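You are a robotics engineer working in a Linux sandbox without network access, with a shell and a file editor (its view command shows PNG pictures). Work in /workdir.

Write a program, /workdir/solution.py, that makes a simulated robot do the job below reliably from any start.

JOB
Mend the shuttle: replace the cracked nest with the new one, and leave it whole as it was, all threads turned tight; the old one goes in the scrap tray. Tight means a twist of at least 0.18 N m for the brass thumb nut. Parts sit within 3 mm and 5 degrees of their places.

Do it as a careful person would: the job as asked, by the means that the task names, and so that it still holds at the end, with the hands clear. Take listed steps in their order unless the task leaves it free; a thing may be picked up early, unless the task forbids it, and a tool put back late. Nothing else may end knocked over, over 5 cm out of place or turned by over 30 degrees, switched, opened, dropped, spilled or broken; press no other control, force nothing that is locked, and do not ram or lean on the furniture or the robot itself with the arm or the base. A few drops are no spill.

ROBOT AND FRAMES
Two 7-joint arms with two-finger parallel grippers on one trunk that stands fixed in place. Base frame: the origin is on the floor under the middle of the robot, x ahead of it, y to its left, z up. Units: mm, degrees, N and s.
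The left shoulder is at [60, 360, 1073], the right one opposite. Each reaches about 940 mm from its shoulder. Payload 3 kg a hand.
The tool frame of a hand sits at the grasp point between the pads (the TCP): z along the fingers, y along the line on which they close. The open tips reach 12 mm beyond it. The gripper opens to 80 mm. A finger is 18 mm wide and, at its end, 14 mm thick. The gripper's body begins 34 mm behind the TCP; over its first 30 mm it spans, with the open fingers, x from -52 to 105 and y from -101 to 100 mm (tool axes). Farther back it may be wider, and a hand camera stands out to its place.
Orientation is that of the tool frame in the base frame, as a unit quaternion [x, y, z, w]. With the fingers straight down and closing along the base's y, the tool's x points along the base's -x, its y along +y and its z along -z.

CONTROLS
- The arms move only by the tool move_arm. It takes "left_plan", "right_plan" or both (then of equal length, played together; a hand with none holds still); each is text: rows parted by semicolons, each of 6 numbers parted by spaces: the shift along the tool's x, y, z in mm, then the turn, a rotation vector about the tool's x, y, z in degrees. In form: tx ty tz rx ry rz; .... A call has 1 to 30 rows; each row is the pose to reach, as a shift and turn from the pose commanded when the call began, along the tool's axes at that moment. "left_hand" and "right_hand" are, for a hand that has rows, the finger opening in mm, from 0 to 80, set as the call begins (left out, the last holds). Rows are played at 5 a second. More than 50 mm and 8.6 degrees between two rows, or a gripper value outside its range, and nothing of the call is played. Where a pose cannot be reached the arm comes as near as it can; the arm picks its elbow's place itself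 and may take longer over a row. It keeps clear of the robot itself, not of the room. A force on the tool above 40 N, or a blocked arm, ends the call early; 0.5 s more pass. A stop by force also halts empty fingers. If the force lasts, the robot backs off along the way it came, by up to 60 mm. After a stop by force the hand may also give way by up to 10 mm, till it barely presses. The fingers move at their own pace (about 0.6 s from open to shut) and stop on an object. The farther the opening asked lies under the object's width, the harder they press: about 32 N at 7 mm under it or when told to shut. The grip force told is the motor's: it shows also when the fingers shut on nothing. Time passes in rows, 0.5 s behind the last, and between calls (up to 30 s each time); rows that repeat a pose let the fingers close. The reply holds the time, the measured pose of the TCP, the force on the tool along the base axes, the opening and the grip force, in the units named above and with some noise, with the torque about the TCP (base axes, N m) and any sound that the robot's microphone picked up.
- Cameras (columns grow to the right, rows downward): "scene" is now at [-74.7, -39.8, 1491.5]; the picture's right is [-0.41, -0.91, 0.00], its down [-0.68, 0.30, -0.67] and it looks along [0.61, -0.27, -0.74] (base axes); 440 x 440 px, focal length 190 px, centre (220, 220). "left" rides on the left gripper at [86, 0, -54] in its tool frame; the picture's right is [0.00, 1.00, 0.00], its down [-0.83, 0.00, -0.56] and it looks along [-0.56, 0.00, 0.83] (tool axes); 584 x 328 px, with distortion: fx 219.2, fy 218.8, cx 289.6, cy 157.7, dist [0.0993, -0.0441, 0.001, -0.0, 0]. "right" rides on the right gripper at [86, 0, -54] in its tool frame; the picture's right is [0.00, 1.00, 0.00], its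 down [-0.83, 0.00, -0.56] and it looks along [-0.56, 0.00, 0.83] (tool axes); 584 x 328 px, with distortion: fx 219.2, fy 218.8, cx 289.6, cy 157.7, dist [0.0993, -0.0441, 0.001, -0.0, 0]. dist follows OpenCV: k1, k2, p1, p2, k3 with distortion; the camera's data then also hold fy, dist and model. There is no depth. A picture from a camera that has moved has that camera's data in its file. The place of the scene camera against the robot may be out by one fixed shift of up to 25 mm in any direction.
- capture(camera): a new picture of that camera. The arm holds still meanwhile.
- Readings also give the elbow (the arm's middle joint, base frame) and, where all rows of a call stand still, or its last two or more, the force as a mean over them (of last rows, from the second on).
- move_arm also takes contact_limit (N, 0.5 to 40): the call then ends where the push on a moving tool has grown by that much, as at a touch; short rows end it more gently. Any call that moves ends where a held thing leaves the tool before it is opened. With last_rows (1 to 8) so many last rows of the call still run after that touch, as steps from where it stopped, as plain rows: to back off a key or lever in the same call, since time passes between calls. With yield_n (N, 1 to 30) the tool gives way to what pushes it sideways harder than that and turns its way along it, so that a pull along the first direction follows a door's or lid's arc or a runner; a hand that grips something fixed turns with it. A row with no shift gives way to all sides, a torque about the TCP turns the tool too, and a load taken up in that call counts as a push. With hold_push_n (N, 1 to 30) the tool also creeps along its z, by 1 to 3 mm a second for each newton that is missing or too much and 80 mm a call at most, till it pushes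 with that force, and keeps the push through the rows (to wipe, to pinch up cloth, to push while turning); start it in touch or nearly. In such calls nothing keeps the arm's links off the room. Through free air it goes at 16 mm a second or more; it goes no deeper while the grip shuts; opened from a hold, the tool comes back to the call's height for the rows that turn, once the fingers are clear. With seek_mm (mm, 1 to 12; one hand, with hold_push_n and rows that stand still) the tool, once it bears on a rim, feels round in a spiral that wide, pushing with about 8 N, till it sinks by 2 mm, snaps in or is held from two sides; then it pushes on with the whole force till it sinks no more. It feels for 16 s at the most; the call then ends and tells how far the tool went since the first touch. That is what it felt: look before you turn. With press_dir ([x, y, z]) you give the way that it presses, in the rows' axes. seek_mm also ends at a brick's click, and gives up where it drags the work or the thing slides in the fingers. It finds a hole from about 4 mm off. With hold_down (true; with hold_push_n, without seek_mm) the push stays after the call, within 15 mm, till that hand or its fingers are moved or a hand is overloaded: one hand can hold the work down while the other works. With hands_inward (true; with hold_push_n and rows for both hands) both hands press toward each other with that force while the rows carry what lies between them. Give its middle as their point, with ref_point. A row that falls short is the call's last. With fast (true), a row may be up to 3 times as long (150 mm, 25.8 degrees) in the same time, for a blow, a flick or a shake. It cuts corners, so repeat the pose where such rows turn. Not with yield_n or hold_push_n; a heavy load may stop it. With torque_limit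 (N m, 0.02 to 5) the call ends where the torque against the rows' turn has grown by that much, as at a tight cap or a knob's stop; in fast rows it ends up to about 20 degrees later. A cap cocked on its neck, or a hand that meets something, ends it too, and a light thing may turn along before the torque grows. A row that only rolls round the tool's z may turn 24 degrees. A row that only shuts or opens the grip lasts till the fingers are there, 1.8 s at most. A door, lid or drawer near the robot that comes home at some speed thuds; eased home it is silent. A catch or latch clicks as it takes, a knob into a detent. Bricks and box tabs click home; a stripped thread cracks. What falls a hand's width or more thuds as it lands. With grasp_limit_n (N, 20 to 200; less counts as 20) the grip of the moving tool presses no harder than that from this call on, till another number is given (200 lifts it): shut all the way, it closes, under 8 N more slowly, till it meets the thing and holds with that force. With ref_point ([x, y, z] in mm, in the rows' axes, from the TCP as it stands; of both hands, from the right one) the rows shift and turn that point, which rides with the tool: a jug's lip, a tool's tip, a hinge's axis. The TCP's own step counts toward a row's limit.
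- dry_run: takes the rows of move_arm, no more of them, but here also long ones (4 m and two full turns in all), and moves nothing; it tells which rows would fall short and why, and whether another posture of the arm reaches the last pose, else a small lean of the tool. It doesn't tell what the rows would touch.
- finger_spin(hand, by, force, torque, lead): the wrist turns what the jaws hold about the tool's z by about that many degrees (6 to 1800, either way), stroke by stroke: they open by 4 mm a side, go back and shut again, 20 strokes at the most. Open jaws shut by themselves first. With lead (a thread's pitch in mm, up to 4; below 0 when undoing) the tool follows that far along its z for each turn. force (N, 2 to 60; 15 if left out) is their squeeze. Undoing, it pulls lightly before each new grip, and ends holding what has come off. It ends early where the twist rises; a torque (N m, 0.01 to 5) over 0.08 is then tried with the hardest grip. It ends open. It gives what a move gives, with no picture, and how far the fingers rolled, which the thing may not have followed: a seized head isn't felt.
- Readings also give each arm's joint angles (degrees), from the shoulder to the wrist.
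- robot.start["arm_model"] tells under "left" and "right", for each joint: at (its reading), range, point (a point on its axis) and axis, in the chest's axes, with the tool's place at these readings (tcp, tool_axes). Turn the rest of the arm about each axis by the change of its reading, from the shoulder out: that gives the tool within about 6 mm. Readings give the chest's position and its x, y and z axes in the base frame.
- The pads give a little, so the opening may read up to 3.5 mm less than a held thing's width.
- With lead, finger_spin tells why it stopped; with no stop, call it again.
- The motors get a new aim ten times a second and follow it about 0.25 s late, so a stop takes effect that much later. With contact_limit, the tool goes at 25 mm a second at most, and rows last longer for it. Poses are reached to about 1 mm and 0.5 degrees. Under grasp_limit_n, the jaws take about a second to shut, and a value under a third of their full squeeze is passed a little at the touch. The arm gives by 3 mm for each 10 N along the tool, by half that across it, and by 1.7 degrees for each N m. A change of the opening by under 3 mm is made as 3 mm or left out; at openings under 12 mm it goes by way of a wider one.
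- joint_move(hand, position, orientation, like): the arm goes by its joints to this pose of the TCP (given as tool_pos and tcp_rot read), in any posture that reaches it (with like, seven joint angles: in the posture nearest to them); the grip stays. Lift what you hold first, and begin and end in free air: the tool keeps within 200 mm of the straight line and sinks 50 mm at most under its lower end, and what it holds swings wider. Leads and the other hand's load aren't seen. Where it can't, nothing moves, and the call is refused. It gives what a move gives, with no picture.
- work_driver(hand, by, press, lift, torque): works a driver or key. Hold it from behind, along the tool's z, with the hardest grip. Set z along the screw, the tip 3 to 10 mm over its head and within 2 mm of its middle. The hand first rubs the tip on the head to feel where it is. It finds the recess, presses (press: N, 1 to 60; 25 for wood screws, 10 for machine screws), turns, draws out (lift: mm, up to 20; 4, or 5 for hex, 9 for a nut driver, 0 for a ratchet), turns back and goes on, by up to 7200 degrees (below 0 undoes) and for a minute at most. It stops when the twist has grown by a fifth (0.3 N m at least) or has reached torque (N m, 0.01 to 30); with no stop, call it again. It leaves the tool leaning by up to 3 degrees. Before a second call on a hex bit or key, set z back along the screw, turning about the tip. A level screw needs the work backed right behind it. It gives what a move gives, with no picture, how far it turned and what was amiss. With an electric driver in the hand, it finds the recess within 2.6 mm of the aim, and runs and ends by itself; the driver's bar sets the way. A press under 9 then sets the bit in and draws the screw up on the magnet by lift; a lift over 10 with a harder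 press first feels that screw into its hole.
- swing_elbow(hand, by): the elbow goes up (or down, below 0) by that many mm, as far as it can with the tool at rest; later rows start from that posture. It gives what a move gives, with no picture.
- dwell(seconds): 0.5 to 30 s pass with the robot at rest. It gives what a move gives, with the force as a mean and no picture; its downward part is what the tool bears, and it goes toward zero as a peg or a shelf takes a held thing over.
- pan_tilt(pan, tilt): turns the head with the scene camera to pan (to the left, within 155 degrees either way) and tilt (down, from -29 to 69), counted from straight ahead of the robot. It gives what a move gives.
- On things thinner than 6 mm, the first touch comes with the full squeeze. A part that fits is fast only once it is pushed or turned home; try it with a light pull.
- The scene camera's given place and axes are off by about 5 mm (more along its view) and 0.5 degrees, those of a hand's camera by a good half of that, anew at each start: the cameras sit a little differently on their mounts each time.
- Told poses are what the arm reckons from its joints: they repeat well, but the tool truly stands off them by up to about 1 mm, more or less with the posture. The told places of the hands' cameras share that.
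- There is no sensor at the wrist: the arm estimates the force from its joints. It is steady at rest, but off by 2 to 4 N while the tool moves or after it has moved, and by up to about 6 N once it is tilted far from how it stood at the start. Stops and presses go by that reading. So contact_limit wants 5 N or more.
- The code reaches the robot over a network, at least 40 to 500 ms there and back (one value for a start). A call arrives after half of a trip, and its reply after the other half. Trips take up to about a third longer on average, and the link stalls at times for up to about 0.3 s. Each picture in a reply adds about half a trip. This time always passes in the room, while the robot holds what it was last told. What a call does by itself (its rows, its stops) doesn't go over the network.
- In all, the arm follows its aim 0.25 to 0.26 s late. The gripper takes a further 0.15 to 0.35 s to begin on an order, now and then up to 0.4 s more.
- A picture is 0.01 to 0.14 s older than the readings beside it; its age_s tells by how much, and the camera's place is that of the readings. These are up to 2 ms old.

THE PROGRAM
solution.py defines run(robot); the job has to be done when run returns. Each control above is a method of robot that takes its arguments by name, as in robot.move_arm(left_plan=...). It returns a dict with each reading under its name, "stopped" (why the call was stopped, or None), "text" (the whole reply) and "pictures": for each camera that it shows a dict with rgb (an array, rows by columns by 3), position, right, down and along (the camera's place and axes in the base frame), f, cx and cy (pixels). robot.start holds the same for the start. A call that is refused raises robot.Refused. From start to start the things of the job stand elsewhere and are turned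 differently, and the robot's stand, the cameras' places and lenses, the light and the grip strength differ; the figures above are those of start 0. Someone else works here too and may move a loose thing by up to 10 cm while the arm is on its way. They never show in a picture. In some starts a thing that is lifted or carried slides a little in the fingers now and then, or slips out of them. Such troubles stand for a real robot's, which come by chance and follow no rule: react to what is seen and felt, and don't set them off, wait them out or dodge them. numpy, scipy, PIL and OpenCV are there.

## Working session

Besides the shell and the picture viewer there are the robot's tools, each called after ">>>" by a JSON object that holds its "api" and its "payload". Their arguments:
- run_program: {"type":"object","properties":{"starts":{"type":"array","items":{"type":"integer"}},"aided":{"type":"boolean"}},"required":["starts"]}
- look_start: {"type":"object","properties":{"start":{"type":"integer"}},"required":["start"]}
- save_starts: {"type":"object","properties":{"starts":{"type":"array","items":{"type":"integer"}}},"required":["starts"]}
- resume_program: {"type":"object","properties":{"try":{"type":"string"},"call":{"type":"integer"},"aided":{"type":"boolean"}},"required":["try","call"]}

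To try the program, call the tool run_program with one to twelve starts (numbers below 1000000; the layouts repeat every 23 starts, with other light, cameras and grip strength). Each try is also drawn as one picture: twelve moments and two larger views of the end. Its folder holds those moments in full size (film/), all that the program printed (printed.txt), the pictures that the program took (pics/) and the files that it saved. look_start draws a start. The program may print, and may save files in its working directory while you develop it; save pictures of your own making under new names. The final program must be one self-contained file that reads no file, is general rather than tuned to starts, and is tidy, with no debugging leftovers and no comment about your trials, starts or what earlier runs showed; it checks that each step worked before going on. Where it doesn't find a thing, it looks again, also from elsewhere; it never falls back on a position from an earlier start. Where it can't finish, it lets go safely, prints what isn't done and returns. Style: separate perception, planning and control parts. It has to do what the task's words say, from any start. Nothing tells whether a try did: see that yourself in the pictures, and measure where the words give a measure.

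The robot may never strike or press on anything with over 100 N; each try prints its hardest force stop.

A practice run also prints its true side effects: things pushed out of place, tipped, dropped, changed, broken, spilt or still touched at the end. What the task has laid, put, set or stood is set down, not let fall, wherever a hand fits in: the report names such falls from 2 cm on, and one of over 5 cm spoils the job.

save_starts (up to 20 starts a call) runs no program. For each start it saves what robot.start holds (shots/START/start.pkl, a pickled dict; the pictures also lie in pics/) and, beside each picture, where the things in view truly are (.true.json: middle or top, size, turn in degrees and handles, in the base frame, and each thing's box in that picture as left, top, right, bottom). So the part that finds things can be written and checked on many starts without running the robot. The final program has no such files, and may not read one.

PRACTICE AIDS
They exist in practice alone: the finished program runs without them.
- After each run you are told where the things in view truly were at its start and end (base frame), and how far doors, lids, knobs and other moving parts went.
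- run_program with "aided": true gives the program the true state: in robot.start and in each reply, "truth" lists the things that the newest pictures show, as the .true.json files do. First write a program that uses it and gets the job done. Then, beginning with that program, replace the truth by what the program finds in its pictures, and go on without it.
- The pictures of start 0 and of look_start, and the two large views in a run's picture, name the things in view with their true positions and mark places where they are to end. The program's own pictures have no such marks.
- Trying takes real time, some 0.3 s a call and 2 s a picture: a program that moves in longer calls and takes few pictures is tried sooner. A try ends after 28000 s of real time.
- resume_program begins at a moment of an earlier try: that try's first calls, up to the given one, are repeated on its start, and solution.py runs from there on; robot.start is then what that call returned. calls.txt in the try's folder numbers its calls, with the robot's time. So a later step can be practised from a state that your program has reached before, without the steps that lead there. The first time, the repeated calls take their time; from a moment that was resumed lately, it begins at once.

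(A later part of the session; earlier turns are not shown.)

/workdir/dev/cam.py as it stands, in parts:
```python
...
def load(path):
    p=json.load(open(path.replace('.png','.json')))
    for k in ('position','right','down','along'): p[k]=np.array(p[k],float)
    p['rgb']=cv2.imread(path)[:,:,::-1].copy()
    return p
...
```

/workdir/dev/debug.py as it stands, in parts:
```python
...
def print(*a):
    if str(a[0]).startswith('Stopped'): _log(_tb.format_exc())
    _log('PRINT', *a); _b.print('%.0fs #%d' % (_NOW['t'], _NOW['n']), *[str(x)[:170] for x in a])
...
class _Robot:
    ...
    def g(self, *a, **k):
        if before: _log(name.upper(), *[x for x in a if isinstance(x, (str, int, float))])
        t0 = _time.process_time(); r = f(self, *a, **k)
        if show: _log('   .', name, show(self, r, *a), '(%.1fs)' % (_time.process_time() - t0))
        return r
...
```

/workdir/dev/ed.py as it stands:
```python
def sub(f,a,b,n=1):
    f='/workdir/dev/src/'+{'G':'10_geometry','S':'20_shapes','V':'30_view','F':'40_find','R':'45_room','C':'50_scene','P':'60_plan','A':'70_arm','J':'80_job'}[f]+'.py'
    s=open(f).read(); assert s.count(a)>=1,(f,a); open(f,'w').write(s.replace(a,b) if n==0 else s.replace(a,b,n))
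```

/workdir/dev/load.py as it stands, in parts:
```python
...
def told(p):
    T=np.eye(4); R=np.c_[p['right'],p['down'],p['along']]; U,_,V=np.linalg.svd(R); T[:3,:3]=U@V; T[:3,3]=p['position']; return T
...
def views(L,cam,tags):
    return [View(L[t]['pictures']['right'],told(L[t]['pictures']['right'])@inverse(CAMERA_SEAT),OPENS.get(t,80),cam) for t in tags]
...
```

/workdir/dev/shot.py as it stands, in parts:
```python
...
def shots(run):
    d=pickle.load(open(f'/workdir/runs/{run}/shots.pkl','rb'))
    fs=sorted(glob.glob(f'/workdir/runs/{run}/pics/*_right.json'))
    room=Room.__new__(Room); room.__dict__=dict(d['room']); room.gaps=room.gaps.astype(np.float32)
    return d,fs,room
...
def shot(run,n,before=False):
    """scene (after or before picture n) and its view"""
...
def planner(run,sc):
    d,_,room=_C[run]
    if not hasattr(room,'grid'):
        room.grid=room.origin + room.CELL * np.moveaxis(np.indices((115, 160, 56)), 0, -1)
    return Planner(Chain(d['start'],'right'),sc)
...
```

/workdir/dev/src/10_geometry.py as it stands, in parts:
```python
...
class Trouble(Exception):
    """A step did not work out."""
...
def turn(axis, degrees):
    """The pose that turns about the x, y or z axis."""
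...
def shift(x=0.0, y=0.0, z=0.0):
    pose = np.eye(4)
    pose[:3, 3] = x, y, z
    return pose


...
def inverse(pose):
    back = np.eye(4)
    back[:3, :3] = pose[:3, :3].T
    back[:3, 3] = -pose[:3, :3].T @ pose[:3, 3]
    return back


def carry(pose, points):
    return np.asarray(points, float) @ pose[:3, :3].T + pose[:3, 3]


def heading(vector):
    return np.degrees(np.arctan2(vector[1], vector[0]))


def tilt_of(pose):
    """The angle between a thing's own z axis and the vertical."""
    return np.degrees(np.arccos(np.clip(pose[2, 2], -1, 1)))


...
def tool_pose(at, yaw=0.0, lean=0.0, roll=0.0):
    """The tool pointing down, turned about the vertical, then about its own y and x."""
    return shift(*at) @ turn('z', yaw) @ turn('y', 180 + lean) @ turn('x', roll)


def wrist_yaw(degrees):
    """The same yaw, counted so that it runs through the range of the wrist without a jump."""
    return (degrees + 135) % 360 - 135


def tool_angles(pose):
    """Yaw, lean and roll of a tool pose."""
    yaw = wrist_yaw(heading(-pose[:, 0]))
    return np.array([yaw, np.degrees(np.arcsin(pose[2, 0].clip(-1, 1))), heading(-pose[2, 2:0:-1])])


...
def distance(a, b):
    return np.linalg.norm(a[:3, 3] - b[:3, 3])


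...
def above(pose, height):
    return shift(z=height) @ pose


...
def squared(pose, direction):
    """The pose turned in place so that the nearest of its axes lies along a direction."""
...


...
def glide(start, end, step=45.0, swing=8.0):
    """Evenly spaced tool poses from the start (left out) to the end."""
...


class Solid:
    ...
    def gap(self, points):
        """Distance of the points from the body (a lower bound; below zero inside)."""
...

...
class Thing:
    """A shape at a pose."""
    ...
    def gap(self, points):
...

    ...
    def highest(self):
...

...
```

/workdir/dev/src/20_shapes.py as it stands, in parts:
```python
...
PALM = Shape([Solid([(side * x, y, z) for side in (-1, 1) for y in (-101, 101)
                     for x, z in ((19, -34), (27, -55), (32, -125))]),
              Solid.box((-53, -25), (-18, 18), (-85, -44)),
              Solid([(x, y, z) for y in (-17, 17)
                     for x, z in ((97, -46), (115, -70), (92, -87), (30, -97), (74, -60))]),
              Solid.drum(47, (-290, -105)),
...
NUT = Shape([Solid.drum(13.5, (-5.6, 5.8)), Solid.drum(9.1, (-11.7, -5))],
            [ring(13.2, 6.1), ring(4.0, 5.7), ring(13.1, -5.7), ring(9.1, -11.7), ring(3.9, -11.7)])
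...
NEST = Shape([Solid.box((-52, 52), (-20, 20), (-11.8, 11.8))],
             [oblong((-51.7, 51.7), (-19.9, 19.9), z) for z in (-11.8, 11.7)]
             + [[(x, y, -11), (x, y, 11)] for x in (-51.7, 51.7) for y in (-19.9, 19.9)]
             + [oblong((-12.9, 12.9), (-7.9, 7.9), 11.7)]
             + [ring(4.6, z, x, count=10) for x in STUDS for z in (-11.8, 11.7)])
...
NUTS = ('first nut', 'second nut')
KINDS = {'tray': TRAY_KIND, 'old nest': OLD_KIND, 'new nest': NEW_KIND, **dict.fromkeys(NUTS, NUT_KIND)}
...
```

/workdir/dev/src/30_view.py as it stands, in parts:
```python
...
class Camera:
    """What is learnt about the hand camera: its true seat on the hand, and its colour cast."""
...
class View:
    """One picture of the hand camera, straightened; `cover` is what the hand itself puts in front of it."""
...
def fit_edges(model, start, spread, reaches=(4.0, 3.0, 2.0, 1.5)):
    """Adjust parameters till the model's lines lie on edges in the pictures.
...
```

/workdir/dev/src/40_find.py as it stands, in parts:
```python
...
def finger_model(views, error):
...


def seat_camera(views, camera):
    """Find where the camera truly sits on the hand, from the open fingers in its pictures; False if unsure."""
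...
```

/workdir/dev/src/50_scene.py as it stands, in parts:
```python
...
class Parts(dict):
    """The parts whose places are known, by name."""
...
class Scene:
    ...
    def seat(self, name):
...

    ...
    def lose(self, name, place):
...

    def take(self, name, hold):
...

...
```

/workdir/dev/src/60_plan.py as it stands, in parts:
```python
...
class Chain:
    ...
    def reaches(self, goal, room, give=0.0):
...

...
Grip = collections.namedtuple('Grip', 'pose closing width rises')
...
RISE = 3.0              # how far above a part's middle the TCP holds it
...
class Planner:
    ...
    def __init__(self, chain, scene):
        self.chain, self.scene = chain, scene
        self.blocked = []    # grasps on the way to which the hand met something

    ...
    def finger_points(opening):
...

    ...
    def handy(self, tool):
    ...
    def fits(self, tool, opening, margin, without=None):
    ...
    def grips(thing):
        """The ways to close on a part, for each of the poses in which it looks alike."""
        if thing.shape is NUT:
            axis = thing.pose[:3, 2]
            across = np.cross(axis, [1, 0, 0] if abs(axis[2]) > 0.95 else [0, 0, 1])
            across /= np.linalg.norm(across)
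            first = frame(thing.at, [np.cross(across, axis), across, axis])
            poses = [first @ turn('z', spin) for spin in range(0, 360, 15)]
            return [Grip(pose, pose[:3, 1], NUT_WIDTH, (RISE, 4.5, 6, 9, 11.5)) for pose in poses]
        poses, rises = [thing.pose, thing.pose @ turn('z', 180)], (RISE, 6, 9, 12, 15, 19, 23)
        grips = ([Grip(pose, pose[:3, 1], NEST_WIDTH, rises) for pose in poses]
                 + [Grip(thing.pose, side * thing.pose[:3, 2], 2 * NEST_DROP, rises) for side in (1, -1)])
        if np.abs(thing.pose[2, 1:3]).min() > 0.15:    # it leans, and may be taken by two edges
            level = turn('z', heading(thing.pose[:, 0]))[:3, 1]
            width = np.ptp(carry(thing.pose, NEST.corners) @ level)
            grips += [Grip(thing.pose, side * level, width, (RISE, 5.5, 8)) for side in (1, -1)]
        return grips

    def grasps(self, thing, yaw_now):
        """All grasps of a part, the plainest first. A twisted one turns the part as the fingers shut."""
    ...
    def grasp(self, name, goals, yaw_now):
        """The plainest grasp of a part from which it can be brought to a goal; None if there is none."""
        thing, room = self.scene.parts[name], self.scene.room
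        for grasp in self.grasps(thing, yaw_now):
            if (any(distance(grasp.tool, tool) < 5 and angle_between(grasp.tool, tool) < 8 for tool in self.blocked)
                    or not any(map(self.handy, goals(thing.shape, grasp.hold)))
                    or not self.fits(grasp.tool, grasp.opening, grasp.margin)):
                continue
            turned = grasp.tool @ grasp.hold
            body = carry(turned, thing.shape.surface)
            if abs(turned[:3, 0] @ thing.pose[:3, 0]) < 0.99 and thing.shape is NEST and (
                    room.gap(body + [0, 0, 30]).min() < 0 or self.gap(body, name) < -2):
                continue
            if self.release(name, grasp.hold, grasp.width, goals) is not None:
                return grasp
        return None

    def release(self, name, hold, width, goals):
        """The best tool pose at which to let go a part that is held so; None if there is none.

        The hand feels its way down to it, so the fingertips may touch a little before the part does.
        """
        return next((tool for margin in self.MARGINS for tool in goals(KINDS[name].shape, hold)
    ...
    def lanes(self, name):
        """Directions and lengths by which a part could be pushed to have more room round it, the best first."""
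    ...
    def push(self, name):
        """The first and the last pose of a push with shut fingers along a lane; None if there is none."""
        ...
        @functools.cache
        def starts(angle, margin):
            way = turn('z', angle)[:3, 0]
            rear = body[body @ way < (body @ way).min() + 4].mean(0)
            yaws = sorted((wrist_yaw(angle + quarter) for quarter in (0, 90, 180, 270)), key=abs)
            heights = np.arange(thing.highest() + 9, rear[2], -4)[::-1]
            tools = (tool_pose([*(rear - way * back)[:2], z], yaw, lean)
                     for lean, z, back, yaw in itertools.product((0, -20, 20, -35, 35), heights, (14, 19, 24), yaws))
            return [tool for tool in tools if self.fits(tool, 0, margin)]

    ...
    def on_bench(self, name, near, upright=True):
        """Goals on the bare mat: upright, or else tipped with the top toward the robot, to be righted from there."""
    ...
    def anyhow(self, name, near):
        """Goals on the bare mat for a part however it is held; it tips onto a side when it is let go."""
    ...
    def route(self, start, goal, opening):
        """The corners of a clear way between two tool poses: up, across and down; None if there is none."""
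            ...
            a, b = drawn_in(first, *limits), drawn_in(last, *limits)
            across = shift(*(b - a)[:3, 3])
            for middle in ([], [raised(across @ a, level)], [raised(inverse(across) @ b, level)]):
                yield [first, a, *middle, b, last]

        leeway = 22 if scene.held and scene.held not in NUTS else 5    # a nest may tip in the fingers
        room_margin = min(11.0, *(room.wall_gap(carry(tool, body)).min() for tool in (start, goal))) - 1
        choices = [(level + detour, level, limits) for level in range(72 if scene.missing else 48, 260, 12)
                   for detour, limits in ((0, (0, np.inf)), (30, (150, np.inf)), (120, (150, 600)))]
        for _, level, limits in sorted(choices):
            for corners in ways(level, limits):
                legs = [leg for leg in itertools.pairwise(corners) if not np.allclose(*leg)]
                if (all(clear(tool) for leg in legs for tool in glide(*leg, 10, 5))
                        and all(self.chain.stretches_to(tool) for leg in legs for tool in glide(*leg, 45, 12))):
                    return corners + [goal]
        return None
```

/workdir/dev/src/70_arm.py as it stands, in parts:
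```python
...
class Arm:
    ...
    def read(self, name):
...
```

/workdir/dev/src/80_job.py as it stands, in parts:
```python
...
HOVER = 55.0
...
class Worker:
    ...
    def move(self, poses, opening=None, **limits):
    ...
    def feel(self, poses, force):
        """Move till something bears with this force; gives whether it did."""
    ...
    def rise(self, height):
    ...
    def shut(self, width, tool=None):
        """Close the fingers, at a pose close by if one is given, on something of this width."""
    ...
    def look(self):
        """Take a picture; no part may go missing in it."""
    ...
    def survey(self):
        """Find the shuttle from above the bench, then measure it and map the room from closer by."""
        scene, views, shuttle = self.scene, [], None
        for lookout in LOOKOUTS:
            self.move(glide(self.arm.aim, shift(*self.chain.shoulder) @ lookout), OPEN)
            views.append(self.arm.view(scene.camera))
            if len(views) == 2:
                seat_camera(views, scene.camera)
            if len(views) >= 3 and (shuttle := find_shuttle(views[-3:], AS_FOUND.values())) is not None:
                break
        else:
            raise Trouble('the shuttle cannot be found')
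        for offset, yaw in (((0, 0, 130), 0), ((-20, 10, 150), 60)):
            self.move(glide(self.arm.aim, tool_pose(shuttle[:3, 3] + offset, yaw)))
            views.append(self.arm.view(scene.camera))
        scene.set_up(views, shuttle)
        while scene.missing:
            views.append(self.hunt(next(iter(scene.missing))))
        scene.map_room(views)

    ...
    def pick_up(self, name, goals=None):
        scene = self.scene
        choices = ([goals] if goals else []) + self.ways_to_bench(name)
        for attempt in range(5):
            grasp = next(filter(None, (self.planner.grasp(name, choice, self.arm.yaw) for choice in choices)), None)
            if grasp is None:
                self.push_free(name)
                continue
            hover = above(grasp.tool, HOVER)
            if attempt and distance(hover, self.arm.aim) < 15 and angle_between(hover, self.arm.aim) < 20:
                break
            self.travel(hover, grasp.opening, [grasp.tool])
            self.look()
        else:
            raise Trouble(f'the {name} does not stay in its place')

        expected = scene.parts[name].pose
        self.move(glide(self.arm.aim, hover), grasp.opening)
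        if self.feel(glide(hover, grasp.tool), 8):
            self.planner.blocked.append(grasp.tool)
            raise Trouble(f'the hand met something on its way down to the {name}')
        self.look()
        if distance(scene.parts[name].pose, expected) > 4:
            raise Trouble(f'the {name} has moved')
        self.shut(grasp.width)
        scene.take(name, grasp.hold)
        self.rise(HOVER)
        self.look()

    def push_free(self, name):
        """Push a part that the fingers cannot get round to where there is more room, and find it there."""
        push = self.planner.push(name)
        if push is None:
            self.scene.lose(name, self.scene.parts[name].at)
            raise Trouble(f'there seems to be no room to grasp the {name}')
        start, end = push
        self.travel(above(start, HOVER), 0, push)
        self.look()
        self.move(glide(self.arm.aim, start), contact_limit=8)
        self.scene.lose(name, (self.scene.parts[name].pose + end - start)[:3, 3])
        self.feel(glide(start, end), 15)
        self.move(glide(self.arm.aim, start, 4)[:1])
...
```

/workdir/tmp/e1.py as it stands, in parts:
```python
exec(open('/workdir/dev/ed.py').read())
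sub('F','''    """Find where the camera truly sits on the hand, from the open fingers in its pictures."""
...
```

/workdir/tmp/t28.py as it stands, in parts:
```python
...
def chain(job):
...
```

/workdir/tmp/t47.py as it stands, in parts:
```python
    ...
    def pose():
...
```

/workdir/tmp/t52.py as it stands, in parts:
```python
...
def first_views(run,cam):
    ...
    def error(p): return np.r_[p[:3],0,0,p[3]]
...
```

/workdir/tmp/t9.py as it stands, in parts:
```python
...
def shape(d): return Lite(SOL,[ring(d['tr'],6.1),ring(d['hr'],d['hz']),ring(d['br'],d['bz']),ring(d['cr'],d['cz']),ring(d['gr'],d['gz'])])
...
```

View /workdir/tmp/m0.png

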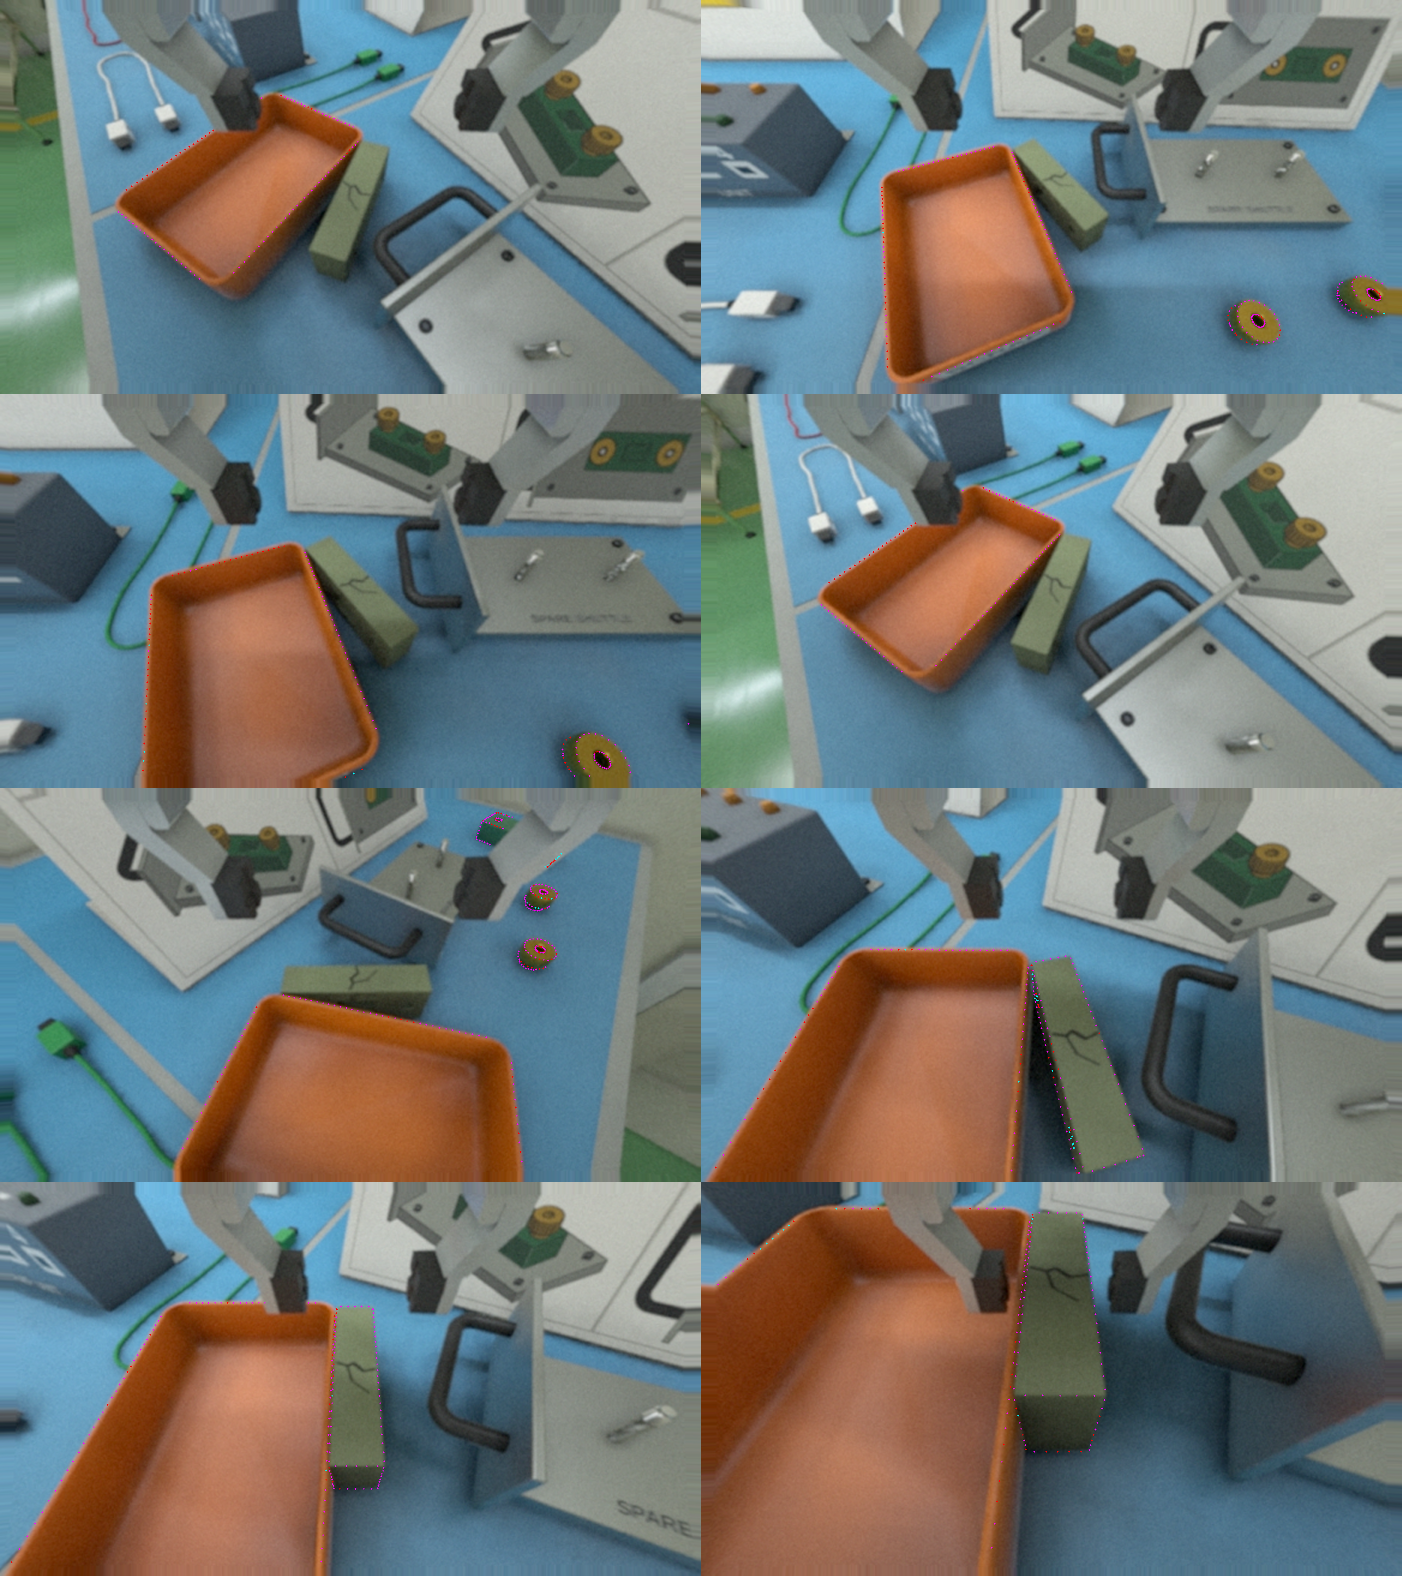

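```bash
cd /workdir && cat > tmp/e2.py <<'E'
exec(open('/workdir/dev/ed.py').read())
sub('P','''                    or not self.fits(grasp.tool, grasp.opening, grasp.margin)):
                continue
            turned = grasp.tool @ grasp.hold
            body = carry(turned, thing.shape.surface)
            if abs(turned[:3, 0] @ thing.pose[:3, 0]) < 0.99 and thing.shape is NEST and (
                    room.gap(body + [0, 0, 30]).min() < 0 or self.gap(body, name) < -2):
                continue
            if self.release(name, grasp.hold, grasp.width, goals) is not None:
                return grasp
        return None
''','''                    or not self.fits(grasp.tool, grasp.opening, grasp.margin)):
                continue
            if self.can_shut(name, grasp) and self.release(name, grasp.hold, grasp.width, goals) is not None:
                return grasp
        return None

    def can_shut(self, name, grasp):
        """Whether the fingers would catch nothing but the part, and a twisted nest would have room to turn."""
        thing, turned = self.scene.parts[name], grasp.tool @ grasp.hold
        if any(self.gap(carry(grasp.tool, self.finger_points(opening)), name) < 0
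               for opening in range(round(grasp.width), round(grasp.opening), 8)):
            return False
        body = carry(turned, thing.shape.surface)
        return (thing.shape is NUT or abs(turned[:3, 0] @ thing.pose[:3, 0]) > 0.99
                or self.scene.room.gap(body + [0, 0, 30]).min() >= 0 and self.gap(body, name) >= -2)
''')
sub('P','''        thing, room = self.scene.parts[name], self.scene.room
        for grasp in self.grasps(thing, yaw_now):''','''        for grasp in self.grasps(self.scene.parts[name], yaw_now):''')
E
python tmp/e2.py; sed -n 140,240p dev/src/10_geometry.py; cat > tmp/t55.py <<'E'
exec(open('/workdir/dev/shot.py').read())
run='036_start131'
d,fs,room=shots(run)
for n in (143,166,[s['n'] for s in d['shots'] if 'old nest' in s['parts']][-1]):
    sc,v=shot(run,n); sc.parts=Parts(sc.parts); P=planner(run,sc)
    th=sc.parts['old nest']; print(n,th.at,heading(th.pose[:,0]),tilt_of(th.pose),sc.parts['tray'].at,heading(sc.parts['tray'].pose[:,0]))
    for goals in [P.in_tray,P.on_bench('old nest',v.tool),P.on_bench('old nest',v.tool,False),P.anyhow('old nest',v.tool)]:
        t=time.time(); g=P.grasp('old nest',goals,0); print('  ',g and (g.tool[:3,3],tool_angles(g.tool),g.hold[:3,3],g.opening),round(time.time()-t,1))
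    print('  lanes',P.lanes('old nest'))
    t=time.time(); p=P.push('old nest'); print('  push',p and [(q[:3,3],tool_angles(q)) for q in p],round(time.time()-t,1))
E
python tmp/t55.py
```

```text
    def box(cls, xs, ys, zs):
        return cls(list(itertools.product(xs, ys, zs)))

    @classmethod
    def drum(cls, radius, zs, x=0.0, y=0.0):
        return cls(np.vstack([ring(radius, z, x, y, 16)[:-1] for z in zs]))

    def surface(self, spacing):
        """Points all over the body's faces."""
        points = [self.corners]
        for a, b, c in self.corners[ConvexHull(self.corners).simplices]:
            count = int(np.linalg.norm([a - b, b - c, c - a], axis=1).max() / spacing) + 1
            points.append([a + ((b - a) * i + (c - a) * j) / count
                           for i in range(count + 1) for j in range(count + 1 - i)])
        points = np.vstack(points)
        kept = np.unique(np.round(points / spacing), axis=0, return_index=True)[1]
        return np.vstack([self.corners, points[kept]])

    def gap(self, points):
        """Distance of the points from the body (a lower bound; below zero inside)."""
        return (points @ self.planes[:, :3].T + self.planes[:, 3]).max(-1)

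    def hides(self, eye, points, skin):
        """Whether the body, less a thin skin, lies between the eye and each point."""
        near = self.planes[:, :3] @ eye + self.planes[:, 3] + skin
        slope = (points - eye) @ self.planes[:, :3].T
        cross = -near / np.where(np.abs(slope) < 1e-9, 1e-9, slope)
        enter = np.where(slope < -1e-9, cross, 0.0).max(1)
        leave = np.where(slope > -1e-9, cross, 1.0).min(1)
        return enter < np.minimum(leave, 1.0)


class Shape:
    """Convex bodies, and the lines on them that show as edges in a picture."""

    def __init__(self, solids, lines=(), spacing=4.0):
        self.solids = list(solids)
        self.corners = np.vstack([solid.corners for solid in self.solids])
        points, tangents = [np.zeros((0, 3))], [np.zeros((0, 3))]
        for line in lines:
            for a, b in zip(line[:-1], line[1:]):
                a, b = np.asarray(a, float), np.asarray(b, float)
                length = np.linalg.norm(b - a)
                count = max(1, int(length / spacing))
                points.append(a + np.outer((np.arange(count) + 0.5) / count, b - a))
                tangents.append(np.tile((b - a) / length, (count, 1)))
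        self.points, self.tangents = np.vstack(points), np.vstack(tangents)

    def surface(self):
        return np.vstack([solid.surface(np.clip(np.ptp(solid.corners, axis=0).min() / 4, 6, 18))
                          for solid in self.solids])

    def core(self):
        """Points that lie well inside the shape's outline from any side."""
        return np.vstack([0.75 * solid.surface(np.ptp(solid.corners, axis=0).max() / 12) + 0.25 * solid.corners.mean(0)
                          for solid in self.solids])


class Thing:
    """A shape at a pose."""

    def __init__(self, shape, pose):
        self.shape, self.pose = shape, pose

    @property
    def at(self):
        return self.pose[:3, 3]

    def moved(self, pose):
        return Thing(self.shape, pose @ self.pose)

    def gap(self, points):
        local = carry(inverse(self.pose), points)
        return np.min([solid.gap(local) for solid in self.shape.solids], axis=0)

    def hides(self, eye, points, skin=0.5):
        back = inverse(self.pose)
        eye, points = carry(back, eye), carry(back, points)
        return np.any([solid.hides(eye, points, skin) for solid in self.shape.solids], axis=0)

    def grazed(self, eye, points):
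        """Whether points of the thing lie far back on a face that the eye sees edge-on."""
        sight = eye - points
        return self.hides(eye, points + 12 * sight / np.linalg.norm(sight, axis=1, keepdims=True), skin=-0.7)

    def lowest(self):
        return carry(self.pose, self.shape.corners)[:, 2].min()

    def highest(self):
        return carry(self.pose, self.shape.corners)[:, 2].max()

    def settled(self):
        """The thing as it comes to rest, when let go, on the nearest of its sides."""
        level = Thing(self.shape, squared(self.pose, np.array([0.0, 0.0, 1.0])))
        return level.moved(shift(z=self.lowest() - level.lowest()))Traceback (most recent call last):
  File "/workdir/tmp/t55.py", line 6, in <module>
    th=sc.parts['old nest']; print(n,th.at,heading(th.pose[:,0]),tilt_of(th.pose),sc.parts['tray'].at,heading(sc.parts['tray'].pose[:,0]))
       ~~~~~~~~^^^^^^^^^^^^
  File "/workdir/dev/src/50_scene.py", line 11, in __missing__
    raise Trouble(f'the {name} is not where it was')
Trouble: the old nest is not where it was
```

```bash
cd /workdir && sed -i 's/for n in (143,166,/for n in (145,166,/' tmp/t55.py && python tmp/t55.py
```

```text
145 [743.5  -67.82 741.32] 35.52499995329626 90.0 [693.63  -1.7  721.32] 21.545600065463013Traceback (most recent call last):
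  File "/workdir/tmp/t55.py", line 8, in <module>
    t=time.time(); g=P.grasp('old nest',goals,0); print('  ',g and (g.tool[:3,3],tool_angles(g.tool),g.hold[:3,3],g.opening),round(time.time()-t,1))
                     ~~~~~~~^^^^^^^^^^^^^^^^^^^^
  File "/workdir/dev/src/60_plan.py", line 209, in grasp
    or not any(map(self.handy, goals(thing.shape, grasp.hold)))
                                     ^^^^^
NameError: name 'thing' is not defined. Did you mean: 'Thing'?
```

```bash
cd /workdir && cat > tmp/e3.py <<'E'
exec(open('/workdir/dev/ed.py').read())
sub('P','''                    or not any(map(self.handy, goals(thing.shape, grasp.hold)))''','''                    or not any(map(self.handy, goals(KINDS[name].shape, grasp.hold)))''')
sub('P','range(round(grasp.width), round(grasp.opening), 8)','range(round(grasp.width), round(grasp.opening), 4)')
E
python tmp/e3.py; python tmp/t55.py
```

```text
145 [743.5  -67.82 741.32] 35.52499995329626 90.0 [693.63  -1.7  721.32] 21.545600065463013
   None 26.9
   None 11.7
   None 16.9
   None 2.1
  lanes [(np.float64(215.52499995329626), 110), (np.float64(215.52499995329626), 120), (np.float64(215.52499995329626), 100), (np.float64(215.52499995329626), 130), (np.float64(215.52499995329626), 90)]
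  push None 3.8
166 [742.83 -60.61 741.32] 21.603311956453805 90.0 [696.01  -6.77 721.32] 21.710561040012028
   None 28.8
   None 9.7
   None 23.0
   None 1.4
  lanes [(np.float64(291.6033119564538), 10), (np.float64(201.6033119564538), 130)]
  push None 2.6
556 [746.92 -77.2  741.32] 22.02314025916842 90.0 [701.7  -23.11 721.32] 21.69676789987691
   None 20.3
   None 7.5
   None 14.8
   None 12.2
  lanes [(np.float64(202.02314025916843), 130)]
  push None 1.0
```

```bash
cd /workdir && cat > tmp/t56.py <<'E'
exec(open('/workdir/dev/shot.py').read())
run='036_start131'
d,fs,room=shots(run)
for n in (145,166,556):
    sc,v=shot(run,n); sc.parts=Parts(sc.parts); P=planner(run,sc); name='old nest'
    thing=sc.parts[name]; body=carry(thing.pose,thing.shape.surface)
    angle,length=[l for l in P.lanes(name) if l[1]>50][0]
    way=turn('z',angle)[:3,0]; rear=body[body@way<(body@way).min()+4].mean(0); print(n,angle,length,rear)
    def why(tool,without=None):
        out=[]
        if not P.handy(tool): out.append('unhandy')
        for nm,b in (('palm',PALM.surface),('fing',P.finger_points(0))):
            pts=carry(tool,b); g=sc.room.gap(pts).min()
            if g<5: out.append(f'{nm}-room {g:.1f}')
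            for m,t in [('shuttle',sc.shuttle)]+list(sc.parts.items()):
                g=t.gap(pts).min()
                if g<2.2 and m!=without: out.append(f'{nm}-{m} {g:.1f}')
        if not P.chain.reaches(tool,sc.room): out.append('reach')
        return out
    for yaw in sorted(wrist_yaw(angle+q) for q in (0,90,180,270)):
      for back in (14,19):
        t=tool_pose([*(rear-way*back)[:2],thing.highest()+9],yaw,0)
        e=shift(*way*(length+5))@t
        print('  yaw %.0f'%yaw,back,why(t),'| mid',[why(x,name) for x in glide(t,e,30)])
E
python tmp/t56.py
```

```text
145 215.52499995329626 110 [785.33 -36.91 741.59]
  yaw -54 14 ['fing-tray 2.2', 'fing-old nest -0.0', 'reach'] | mid [[], [], [], []]
  yaw -54 19 ['fing-tray 2.2', 'reach'] | mid [[], [], [], []]
  yaw 36 14 ['fing-tray 0.8', 'reach'] | mid [['fing-tray -0.1'], [], [], []]
  yaw 36 19 ['reach'] | mid [['fing-tray -1.2'], [], [], ['fing-shuttle 1.3']]
  yaw 126 14 ['fing-tray 2.2', 'fing-old nest -0.0', 'reach'] | mid [[], [], [], []]
  yaw 126 19 ['fing-tray 2.2', 'reach'] | mid [[], [], [], []]
  yaw 216 14 ['fing-tray 0.8', 'reach'] | mid [['fing-tray -0.1'], [], [], []]
  yaw 216 19 ['reach'] | mid [['fing-tray -1.2'], [], [], ['fing-shuttle 1.3']]
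166 201.6033119564538 130 [791.49 -42.25 741.05]
  yaw -68 14 ['palm-room -6.0', 'fing-old nest -0.0', 'reach'] | mid [[], [], [], [], []]
  yaw -68 19 ['palm-room -6.0', 'reach'] | mid [[], [], [], [], []]
  yaw 22 14 ['reach'] | mid [['fing-tray -0.1'], ['fing-tray -0.1'], ['fing-tray -0.2'], ['fing-tray -0.2'], ['fing-tray -0.3']]
  yaw 22 19 ['reach'] | mid [['fing-tray -0.1'], ['fing-tray -0.1'], ['fing-tray -0.2'], ['fing-tray -0.2'], ['fing-tray -0.3']]
  yaw 112 14 ['palm-room -6.0', 'fing-old nest -0.0', 'reach'] | mid [[], [], [], [], []]
  yaw 112 19 ['palm-room -6.0', 'reach'] | mid [[], [], [], [], []]
  yaw 202 14 ['palm-room -6.0', 'reach'] | mid [['fing-tray -0.1'], ['fing-tray -0.1'], ['fing-tray -0.2'], ['fing-tray -0.2'], ['fing-tray -0.3']]
  yaw 202 19 ['palm-room -6.0', 'reach'] | mid [['fing-tray -0.1'], ['fing-tray -0.1'], ['fing-tray -0.2'], ['fing-tray -0.2'], ['fing-tray -0.3']]
556 202.02314025916843 130 [794.81 -56.91 741.59]
  yaw -68 14 ['palm-room -6.0', 'fing-old nest 0.0', 'reach'] | mid [[], [], [], [], []]
  yaw -68 19 ['palm-room -6.0', 'reach'] | mid [[], [], [], [], []]
  yaw 22 14 ['reach'] | mid [['fing-tray -0.2'], ['fing-tray -0.3'], ['fing-shuttle 1.4', 'fing-tray -0.5'], ['fing-shuttle 1.4', 'fing-tray -0.6'], ['fing-tray -0.8']]
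  yaw 22 19 ['reach'] | mid [['fing-tray -0.2'], ['fing-tray -0.3'], ['fing-tray -0.5'], ['fing-shuttle 1.4', 'fing-tray -0.6'], ['fing-tray -0.8']]
  yaw 112 14 ['palm-room -6.0', 'fing-old nest 0.0', 'reach'] | mid [[], [], [], [], []]
  yaw 112 19 ['palm-room -6.0', 'reach'] | mid [[], [], [], [], []]
  yaw 202 14 ['palm-room -6.0', 'reach'] | mid [['fing-tray -0.2'], ['fing-tray -0.3'], ['fing-shuttle 1.4', 'fing-tray -0.5'], ['fing-shuttle 1.4', 'fing-tray -0.6'], ['fing-tray -0.8']]
  yaw 202 19 ['palm-room -6.0', 'reach'] | mid [['fing-tray -0.2'], ['fing-tray -0.3'], ['fing-tray -0.5'], ['fing-shuttle 1.4', 'fing-tray -0.6'], ['fing-tray -0.8']]
```

```bash
cd /workdir && cat > tmp/e4.py <<'E'
exec(open('/workdir/dev/ed.py').read())
sub('P','''                   for detour, limits in ((0, (0, np.inf)), (30, (150, np.inf)), (120, (150, 600)))]''',
'''                   for detour, limits in ((0, (0, np.inf)), (30, (150, np.inf)), (120, (150, 600)), (200, (300, 600)))]''')
E
cat > tmp/t57.py <<'E'
exec(open('/workdir/dev/shot.py').read())
run='036_start139'
sc,v=shot(run,203); sc.parts=Parts(sc.parts); P=planner(run,sc)
r=P.route(v.tool,tool_pose([635.5,-365.3,866],-90.3,-30),57); print(r and [(q[:3,3],tool_angles(q)) for q in r])
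rng=np.random.default_rng(0)
sc,v=shot(run,186); sc.parts=Parts(sc.parts); P=planner(run,sc)
def rand():
    while True:
        t=tool_pose([rng.uniform(590,920),rng.uniform(-480,0),rng.uniform(728,760)],rng.uniform(-126,216),rng.choice([0,10,-10,20,-20,30,-30,40,-40,48,-48]))
        if P.fits(t,57,5): return above(t,55)
bad=0
for i in range(150):
    a,b=rand(),rand(); t=time.time(); r=P.route(a,b,57)
    if r is None: bad+=1; print('none',a[:3,3],tool_angles(a),b[:3,3],tool_angles(b),round(time.time()-t,1))
print(bad)
E
python tmp/t57.py | tail -12; python tmp/e4.py; python tmp/t57.py
```

```text
None
0
[(array([ 640.05, -365.35,  851.91]), array([179.97, -51.04,   0.58])), (array([ 640.41, -239.8 ,  851.91]), array([179.97, -51.04,   0.58])), (array([ 635.86, -239.78,  866.  ]), array([179.97, -51.04,   0.58])), (array([ 635.86, -239.78,  866.  ]), array([-90.3, -30. ,  -0. ])), (array([ 635.5, -365.3,  866. ]), array([-90.3, -30. ,  -0. ])), (array([ 635.5, -365.3,  866. ]), array([-90.3, -30. ,  -0. ]))]
0
```

```bash
cd /workdir && cat > tmp/e5.py <<'E'
exec(open('/workdir/dev/ed.py').read())
sub('J','''        scene, views, shuttle = self.scene, [], None
''','''        scene, views, seated = self.scene, [], False
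''')
sub('J','''            if len(views) == 2:
                seat_camera(views, scene.camera)
''','''            if len(views) >= 2 and not seated:
                seated = seat_camera(views[-2:], scene.camera)
''')
sub('G','''    def settled(self):''','''    def extent(self, direction):
        return np.ptp(carry(self.pose, self.shape.corners) @ direction)

    def settled(self):''')
sub('P','''            width = np.ptp(carry(thing.pose, NEST.corners) @ level)
            grips += [Grip(thing.pose, side * level, width, (RISE, 5.5, 8)) for side in (1, -1)]''',
'''            grips += [Grip(thing.pose, side * level, thing.extent(level), (RISE, 5.5, 8)) for side in (1, -1)]''')
sub('P','''        self.blocked = []    # grasps on the way to which the hand met something''','''        self.failed = []    # tool poses at which a grasp did not work''')
sub('P','for tool in self.blocked)','for tool in self.failed)')
sub('J','''        expected = scene.parts[name].pose
        self.move(glide(self.arm.aim, hover), grasp.opening)
        if self.feel(glide(hover, grasp.tool), 8):
            self.planner.blocked.append(grasp.tool)
            raise Trouble(f'the hand met something on its way down to the {name}')
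        self.look()
        if distance(scene.parts[name].pose, expected) > 4:
            raise Trouble(f'the {name} has moved')
        self.shut(grasp.width)
        scene.take(name, grasp.hold)
        self.rise(HOVER)
        self.look()
''','''        self.move(glide(self.arm.aim, hover), grasp.opening)
        try:
            self.close_on(name, grasp)
        except Trouble:
            self.planner.failed.append(grasp.tool)
            raise
        self.rise(HOVER)
        self.look()

    def close_on(self, name, grasp):
        """Go down round a part and shut the fingers on it."""
        scene, expected = self.scene, self.scene.parts[name]
        if self.feel(glide(above(grasp.tool, HOVER), grasp.tool), 8):
            raise Trouble(f'the hand met something on its way down to the {name}')
        self.look()
        if distance(scene.parts[name].pose, expected.pose) > 4:
            raise Trouble(f'the {name} has moved')
        self.shut(grasp.width)
        closing = grasp.tool[:3, 1]
        if self.arm.width < Thing(expected.shape, squared(grasp.tool @ grasp.hold, closing)).extent(closing) - 5:
            scene.lose(name, expected.at)
            raise Trouble(f'the {name} turned over as the fingers shut')
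        scene.take(name, grasp.hold)
''')
sub('P','''            tools = (tool_pose([*(rear - way * back)[:2], z], yaw, lean)
                     for lean, z, back, yaw in itertools.product((0, -20, 20, -35, 35), heights, (14, 19, 24), yaws))
''','''            behind = [rear + carry(turn('z', angle), [-back, aside, 0])
                      for aside in ((0,) if name in NUTS else (0, -4, 4)) for back in (14, 19, 24)]
            tools = (tool_pose([x, y, z], yaw, lean)
                     for lean, z, (x, y, _), yaw in itertools.product((0, -20, 20, -35, 35), heights, behind, yaws))
''')
sub('P','''        def starts(angle, margin):
            way = turn('z', angle)[:3, 0]
            rear = body[body @ way < (body @ way).min() + 4].mean(0)
''','''        def starts(angle, margin):
            ahead = body @ turn('z', angle)[:3, 0]
            rear = body[ahead < ahead.min() + 4].mean(0)
''')
E
python tmp/e5.py; sed -i 's/^    for goals in .*/    for goals in []:/' tmp/t55.py; python tmp/t55.py; awk 'length>120 {print FILENAME": "FNR": "length}' dev/src/*.py
cat > tmp/t58.py <<'E'
exec(open('/workdir/tmp/t52.py').read().split("if __name__")[0])
rng=np.random.default_rng(1)
SEAT0=CAMERA_SEAT.copy()
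def test(tag,mk):
    global CAMERA_SEAT
    CAMERA_SEAT=SEAT0; cam=Camera(); vs=mk(cam); t=time.process_time(); ok=seat_camera(vs,cam); t=time.process_time()-t
    true=cam.seat(); e0=cam.error.copy()
    share=fit_edges(lambda p: finger_model(vs,np.r_[p[:3],0,0,p[3]]),e0[[0,1,2,5]],[3,3,4,.3],(5,3,2))[1]
    out=[]
    for k in range(4):
        want=rng.normal(0,1,3)*[3.2,3.2,4.5]
        CAMERA_SEAT=true@inverse(shift(*want)); cam.error=np.zeros(6)
        ok2=seat_camera(vs,cam); miss=distance(cam.seat(),true)
        if not ok2 or miss>0.6: out.append((want,ok2,round(miss,2)))
    print(tag,ok,e0[[0,1,2,5]],'%.2f %.1fs'%(share,t),out,flush=True)
if sys.argv[1]=='runs':
    runs={}
    for r in sorted(glob.glob('/workdir/runs/*/shots.pkl')):
        r=r.split('/')[-2]
        if not r.startswith('034'): runs[r.split('_')[1]]=r
    for r in runs.values(): test(r,lambda cam:first_views(r,cam)[:2])
else:
    for f in sorted(glob.glob('/workdir/shots/1???/start.pkl')):
        s=pickle.load(open(f,'rb')); p=s['pictures']['right']
        test(f.split('/')[-2],lambda cam:[View(p,told(p)@inverse(SEAT0),80.0,cam)])
E
export OMP_NUM_THREADS=1 OPENBLAS_NUM_THREADS=1; python tmp/t58.py runs > tmp/o1.txt & python tmp/t58.py shots > tmp/o2.txt; wait; cat tmp/o1.txt tmp/o2.txt
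```

```text
145 [743.5  -67.82 741.32] 35.52499995329626 90.0 [693.63  -1.7  721.32] 21.545600065463013
  lanes [(np.float64(215.52499995329626), 110), (np.float64(215.52499995329626), 120), (np.float64(215.52499995329626), 100), (np.float64(215.52499995329626), 130), (np.float64(215.52499995329626), 90)]
  push None 7.5
166 [742.83 -60.61 741.32] 21.603311956453805 90.0 [696.01  -6.77 721.32] 21.710561040012028
  lanes [(np.float64(291.6033119564538), 10), (np.float64(201.6033119564538), 130)]
  push [(array([805.98, -40.82, 762.32]), array([ 21.6, -20. ,  -0. ])), (array([680.46, -90.52, 762.32]), array([ 21.6, -20. ,  -0. ]))] 4.5
556 [746.92 -77.2  741.32] 22.02314025916842 90.0 [701.7  -23.11 721.32] 21.69676789987691
  lanes [(np.float64(202.02314025916843), 130)]
  push None 2.0
031_start0 True [-0.05 -0.73 -5.04 -0.21] 0.88 0.0s []
031_start11 True [-2.16  3.46 -2.76  0.1 ] 0.91 0.0s []
028_start15 True [ 0.78  1.75 -4.23  0.06] 0.95 0.0s []
028_start4 True [-2.17  2.6   0.85 -0.17] 0.92 0.0s []
028_start9 True [ 0.56  2.   -1.43  0.37] 0.93 0.0s []
029_start10 True [-0.98  2.13 -5.1   0.01] 0.93 0.2s []
028_start17 True [ 2.69  2.8   2.66 -0.03] 0.93 0.1s []
031_start5 True [-0.87  2.87  1.57 -0.09] 0.95 0.1s []
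028_start1 True [-0.39  1.63 -0.56  0.13] 0.95 0.0s []
029_start2 True [-2.37  4.03  0.91 -0.05] 0.96 0.1s []
028_start3 True [-0.16 -1.31 -3.2   0.14] 0.94 0.0s []
031_start6 True [ 2.61  2.65 -1.77 -0.01] 0.91 0.1s []
029_start7 True [ 0.62  3.15 -0.73 -0.17] 0.89 0.0s []
028_start12 True [-0.44 -1.22 -0.61  0.18] 0.95 0.0s []
029_start13 True [1.01 0.63 1.39 0.18] 0.92 0.0s []
025_start14 True [-1.35  1.97  0.11 -0.12] 0.92 0.0s []
031_start16 True [-1.3   2.27 -1.82 -0.01] 0.87 0.0s []
025_start18 True [ 0.16  1.72 -0.7  -0.03] 0.91 0.0s []
031_start19 True [-2.43 -0.13 -0.23 -0.28] 0.94 0.0s []
025_start8 True [0.59 1.   2.96 0.06] 0.95 0.0s []
028_start23 True [ 1.25 -0.67  2.35 -0.33] 0.93 0.0s []
026_start24 True [-0.91  0.17  1.07 -0.01] 0.93 0.0s []
026_start25 True [ 0.49 -0.42  1.44  0.23] 0.92 0.0s []
027_start26 True [-0.28  2.31  2.22  0.04] 0.95 0.0s []
027_start28 True [-1.24  0.23 -1.91 -0.18] 0.92 0.0s []
027_start29 True [-3.5  -1.22 -5.36  0.05] 0.93 0.2s []
027_start31 True [-0.45  2.15  3.39 -0.28] 0.91 0.0s []
027_start32 True [-0.75 -0.76 -2.04  0.04] 0.94 0.0s []
032_start100 True [-1.19  2.04  1.69  0.19] 0.93 0.0s []
032_start101 True [-2.49  1.14  5.16 -0.14] 0.90 0.1s []
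032_start102 True [-1.25 -0.1   0.8   0.06] 0.92 0.0s []
032_start103 True [ 0.51 -0.17  3.17  0.02] 0.95 0.0s []
033_start104 True [-0.12  1.53  2.52 -0.03] 0.92 0.0s []
032_start105 True [ 3.82  0.72 -3.77 -0.09] 0.95 0.1s []
032_start106 True [ 1.72  2.72 -0.49  0.  ] 0.92 0.0s []
033_start107 True [ 0.26  0.98  4.5  -0.04] 0.90 0.1s []
032_start108 True [ 2.87  1.55  0.2  -0.14] 0.92 0.1s []
033_start109 True [-0.91  0.66 -1.11 -0.19] 0.92 0.0s []
032_start110 True [-0.77  0.33 -0.54 -0.3 ] 0.93 0.0s []
032_start111 True [ 0.46  4.06  1.75 -0.19] 0.95 0.1s []
035_start115 True [ 0.11 -1.27  2.63 -0.03] 0.90 0.0s []
035_start116 True [0.37 0.73 1.82 0.02] 0.96 0.0s []
035_start117 True [-0.18 -1.1   5.33  0.33] 0.90 0.1s []
035_start118 True [-2.69  1.77  5.85  0.12] 0.93 0.2s []
035_start119 True [ 0.68  3.77 -2.    0.07] 0.95 0.1s []
035_start120 True [ 0.49  1.13 -3.67  0.45] 0.93 0.1s []
035_start121 True [-0.32 -0.62  0.19  0.07] 0.93 0.0s []
035_start122 True [ 1.46  1.14 -0.27  0.19] 0.94 0.0s []
035_start123 True [-0.04  3.2   2.67  0.21] 0.92 0.0s []
035_start124 True [ 3.16  0.56 -1.74  0.1 ] 0.93 0.0s []
035_start130 True [-1.28 -0.55 -4.44 -0.15] 0.94 0.1s []
035_start132 True [-3.24  1.85 -5.09 -0.17] 0.96 0.2s []
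036_start125 True [ 1.71  3.17 -1.41  0.18] 0.94 0.0s []
036_start126 True [1.06 2.98 4.88 0.1 ] 0.93 0.2s []
036_start127 True [-1.65 -2.17  7.28 -0.12] 0.93 0.3s []
036_start128 True [ 1.39 -0.57  2.94  0.27] 0.89 0.1s []
036_start129 True [ 0.43  3.09  2.23 -0.05] 0.92 0.1s []
036_start131 True [ 1.8   0.97 -3.36 -0.19] 0.87 0.1s []
036_start133 True [ 1.32 -0.03 -1.11  0.06] 0.93 0.0s [(array([-11.36,  -6.4 ,  -2.4 ]), False, np.float64(5.39))]
036_start134 True [-0.86  0.37 -1.4  -0.13] 0.94 0.0s []
036_start139 True [ 0.18 -1.37  3.52 -0.02] 0.92 0.1s []
036_start142 True [ 0.38  3.53  2.95 -0.04] 0.89 0.0s []
036_start153 True [ 3.13  1.41 -1.92  0.15] 0.93 0.0s []
036_start155 True [ 0.85  0.82 -1.77 -0.15] 0.95 0.0s []
1012 True [1.62 2.75 0.99 0.07] 0.94 0.0s []
1013 True [ 0.4  -0.47  3.02 -0.19] 0.96 0.0s []
1014 True [ 1.8   0.73 -2.77 -0.04] 0.95 0.0s []
1015 True [ 1.21 -0.86  5.09  0.06] 0.91 0.0s []
1016 True [-0.52 -1.17 -2.    0.27] 0.96 0.0s []
1017 True [-0.59  0.66 -0.97  0.08] 0.93 0.0s []
1018 True [-2.79 -1.21  1.76  0.11] 0.96 0.0s []
1019 True [ 0.99  1.45 -2.79 -0.13] 0.91 0.0s []
1020 True [0.99 3.61 1.47 0.02] 0.85 0.0s []
1021 True [ 1.56  3.69 -5.31  0.07] 0.92 0.1s []
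1022 True [-1.09  2.08 -0.17  0.  ] 0.94 0.0s []
1023 True [-0.38 -1.27  2.84  0.16] 0.95 0.0s []
1024 True [ 2.07 -1.37  4.75 -0.1 ] 0.95 0.0s []
1025 True [-0.31 -0.05 -2.94 -0.13] 0.97 0.0s []
1026 True [ 0.63  1.26 -1.25  0.22] 0.93 0.0s []
1027 True [ 1.41  1.25 -7.12  0.17] 0.92 0.3s []
1028 True [-3.02  1.22 -1.35 -0.11] 0.87 0.0s []
1029 True [ 0.74 -0.55  1.86 -0.  ] 0.97 0.0s []
1030 True [-3.64  0.28  2.37  0.08] 0.91 0.0s []
1031 True [-1.29  0.11  3.12  0.01] 0.95 0.0s []
```

>>> {"api": "save_starts", "payload": {"starts": [1035,1036,1037,1038,1039,1040,1041,1042,1043,1044,1045,1046,1047,1048,1049,1050,1051,1052,1053,1054]}}

```text
shots/1035: start.pkl, pics/000_scene.true.json, pics/000_right.true.json, pics/000_left.true.json
shots/1036: start.pkl, pics/000_scene.true.json, pics/000_right.true.json, pics/000_left.true.json
shots/1037: start.pkl, pics/000_scene.true.json, pics/000_right.true.json, pics/000_left.true.json
shots/1038: start.pkl, pics/000_scene.true.json, pics/000_right.true.json, pics/000_left.true.json
shots/1039: start.pkl, pics/000_scene.true.json, pics/000_right.true.json, pics/000_left.true.json
shots/1040: start.pkl, pics/000_scene.true.json, pics/000_right.true.json, pics/000_left.true.json
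shots/1041: start.pkl, pics/000_scene.true.json, pics/000_right.true.json, pics/000_left.true.json
shots/1042: start.pkl, pics/000_scene.true.json, pics/000_right.true.json, pics/000_left.true.json
shots/1043: start.pkl, pics/000_scene.true.json, pics/000_right.true.json, pics/000_left.true.json
shots/1044: start.pkl, pics/000_scene.true.json, pics/000_right.true.json, pics/000_left.true.json
shots/1045: start.pkl, pics/000_scene.true.json, pics/000_right.true.json, pics/000_left.true.json
shots/1046: start.pkl, pics/000_scene.true.json, pics/000_right.true.json, pics/000_left.true.json
shots/1047: start.pkl, pics/000_scene.true.json, pics/000_right.true.json, pics/000_left.true.json
shots/1048: start.pkl, pics/000_scene.true.json, pics/000_right.true.json, pics/000_left.true.json
shots/1049: start.pkl, pics/000_scene.true.json, pics/000_right.true.json, pics/000_left.true.json
shots/1050: start.pkl, pics/000_scene.true.json, pics/000_right.true.json, pics/000_left.true.json
shots/1051: start.pkl, pics/000_scene.true.json, pics/000_right.true.json, pics/000_left.true.json
shots/1052: start.pkl, pics/000_scene.true.json, pics/000_right.true.json, pics/000_left.true.json
shots/1053: start.pkl, pics/000_scene.true.json, pics/000_right.true.json, pics/000_left.true.json
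shots/1054: start.pkl, pics/000_scene.true.json, pics/000_right.true.json, pics/000_left.true.json
```

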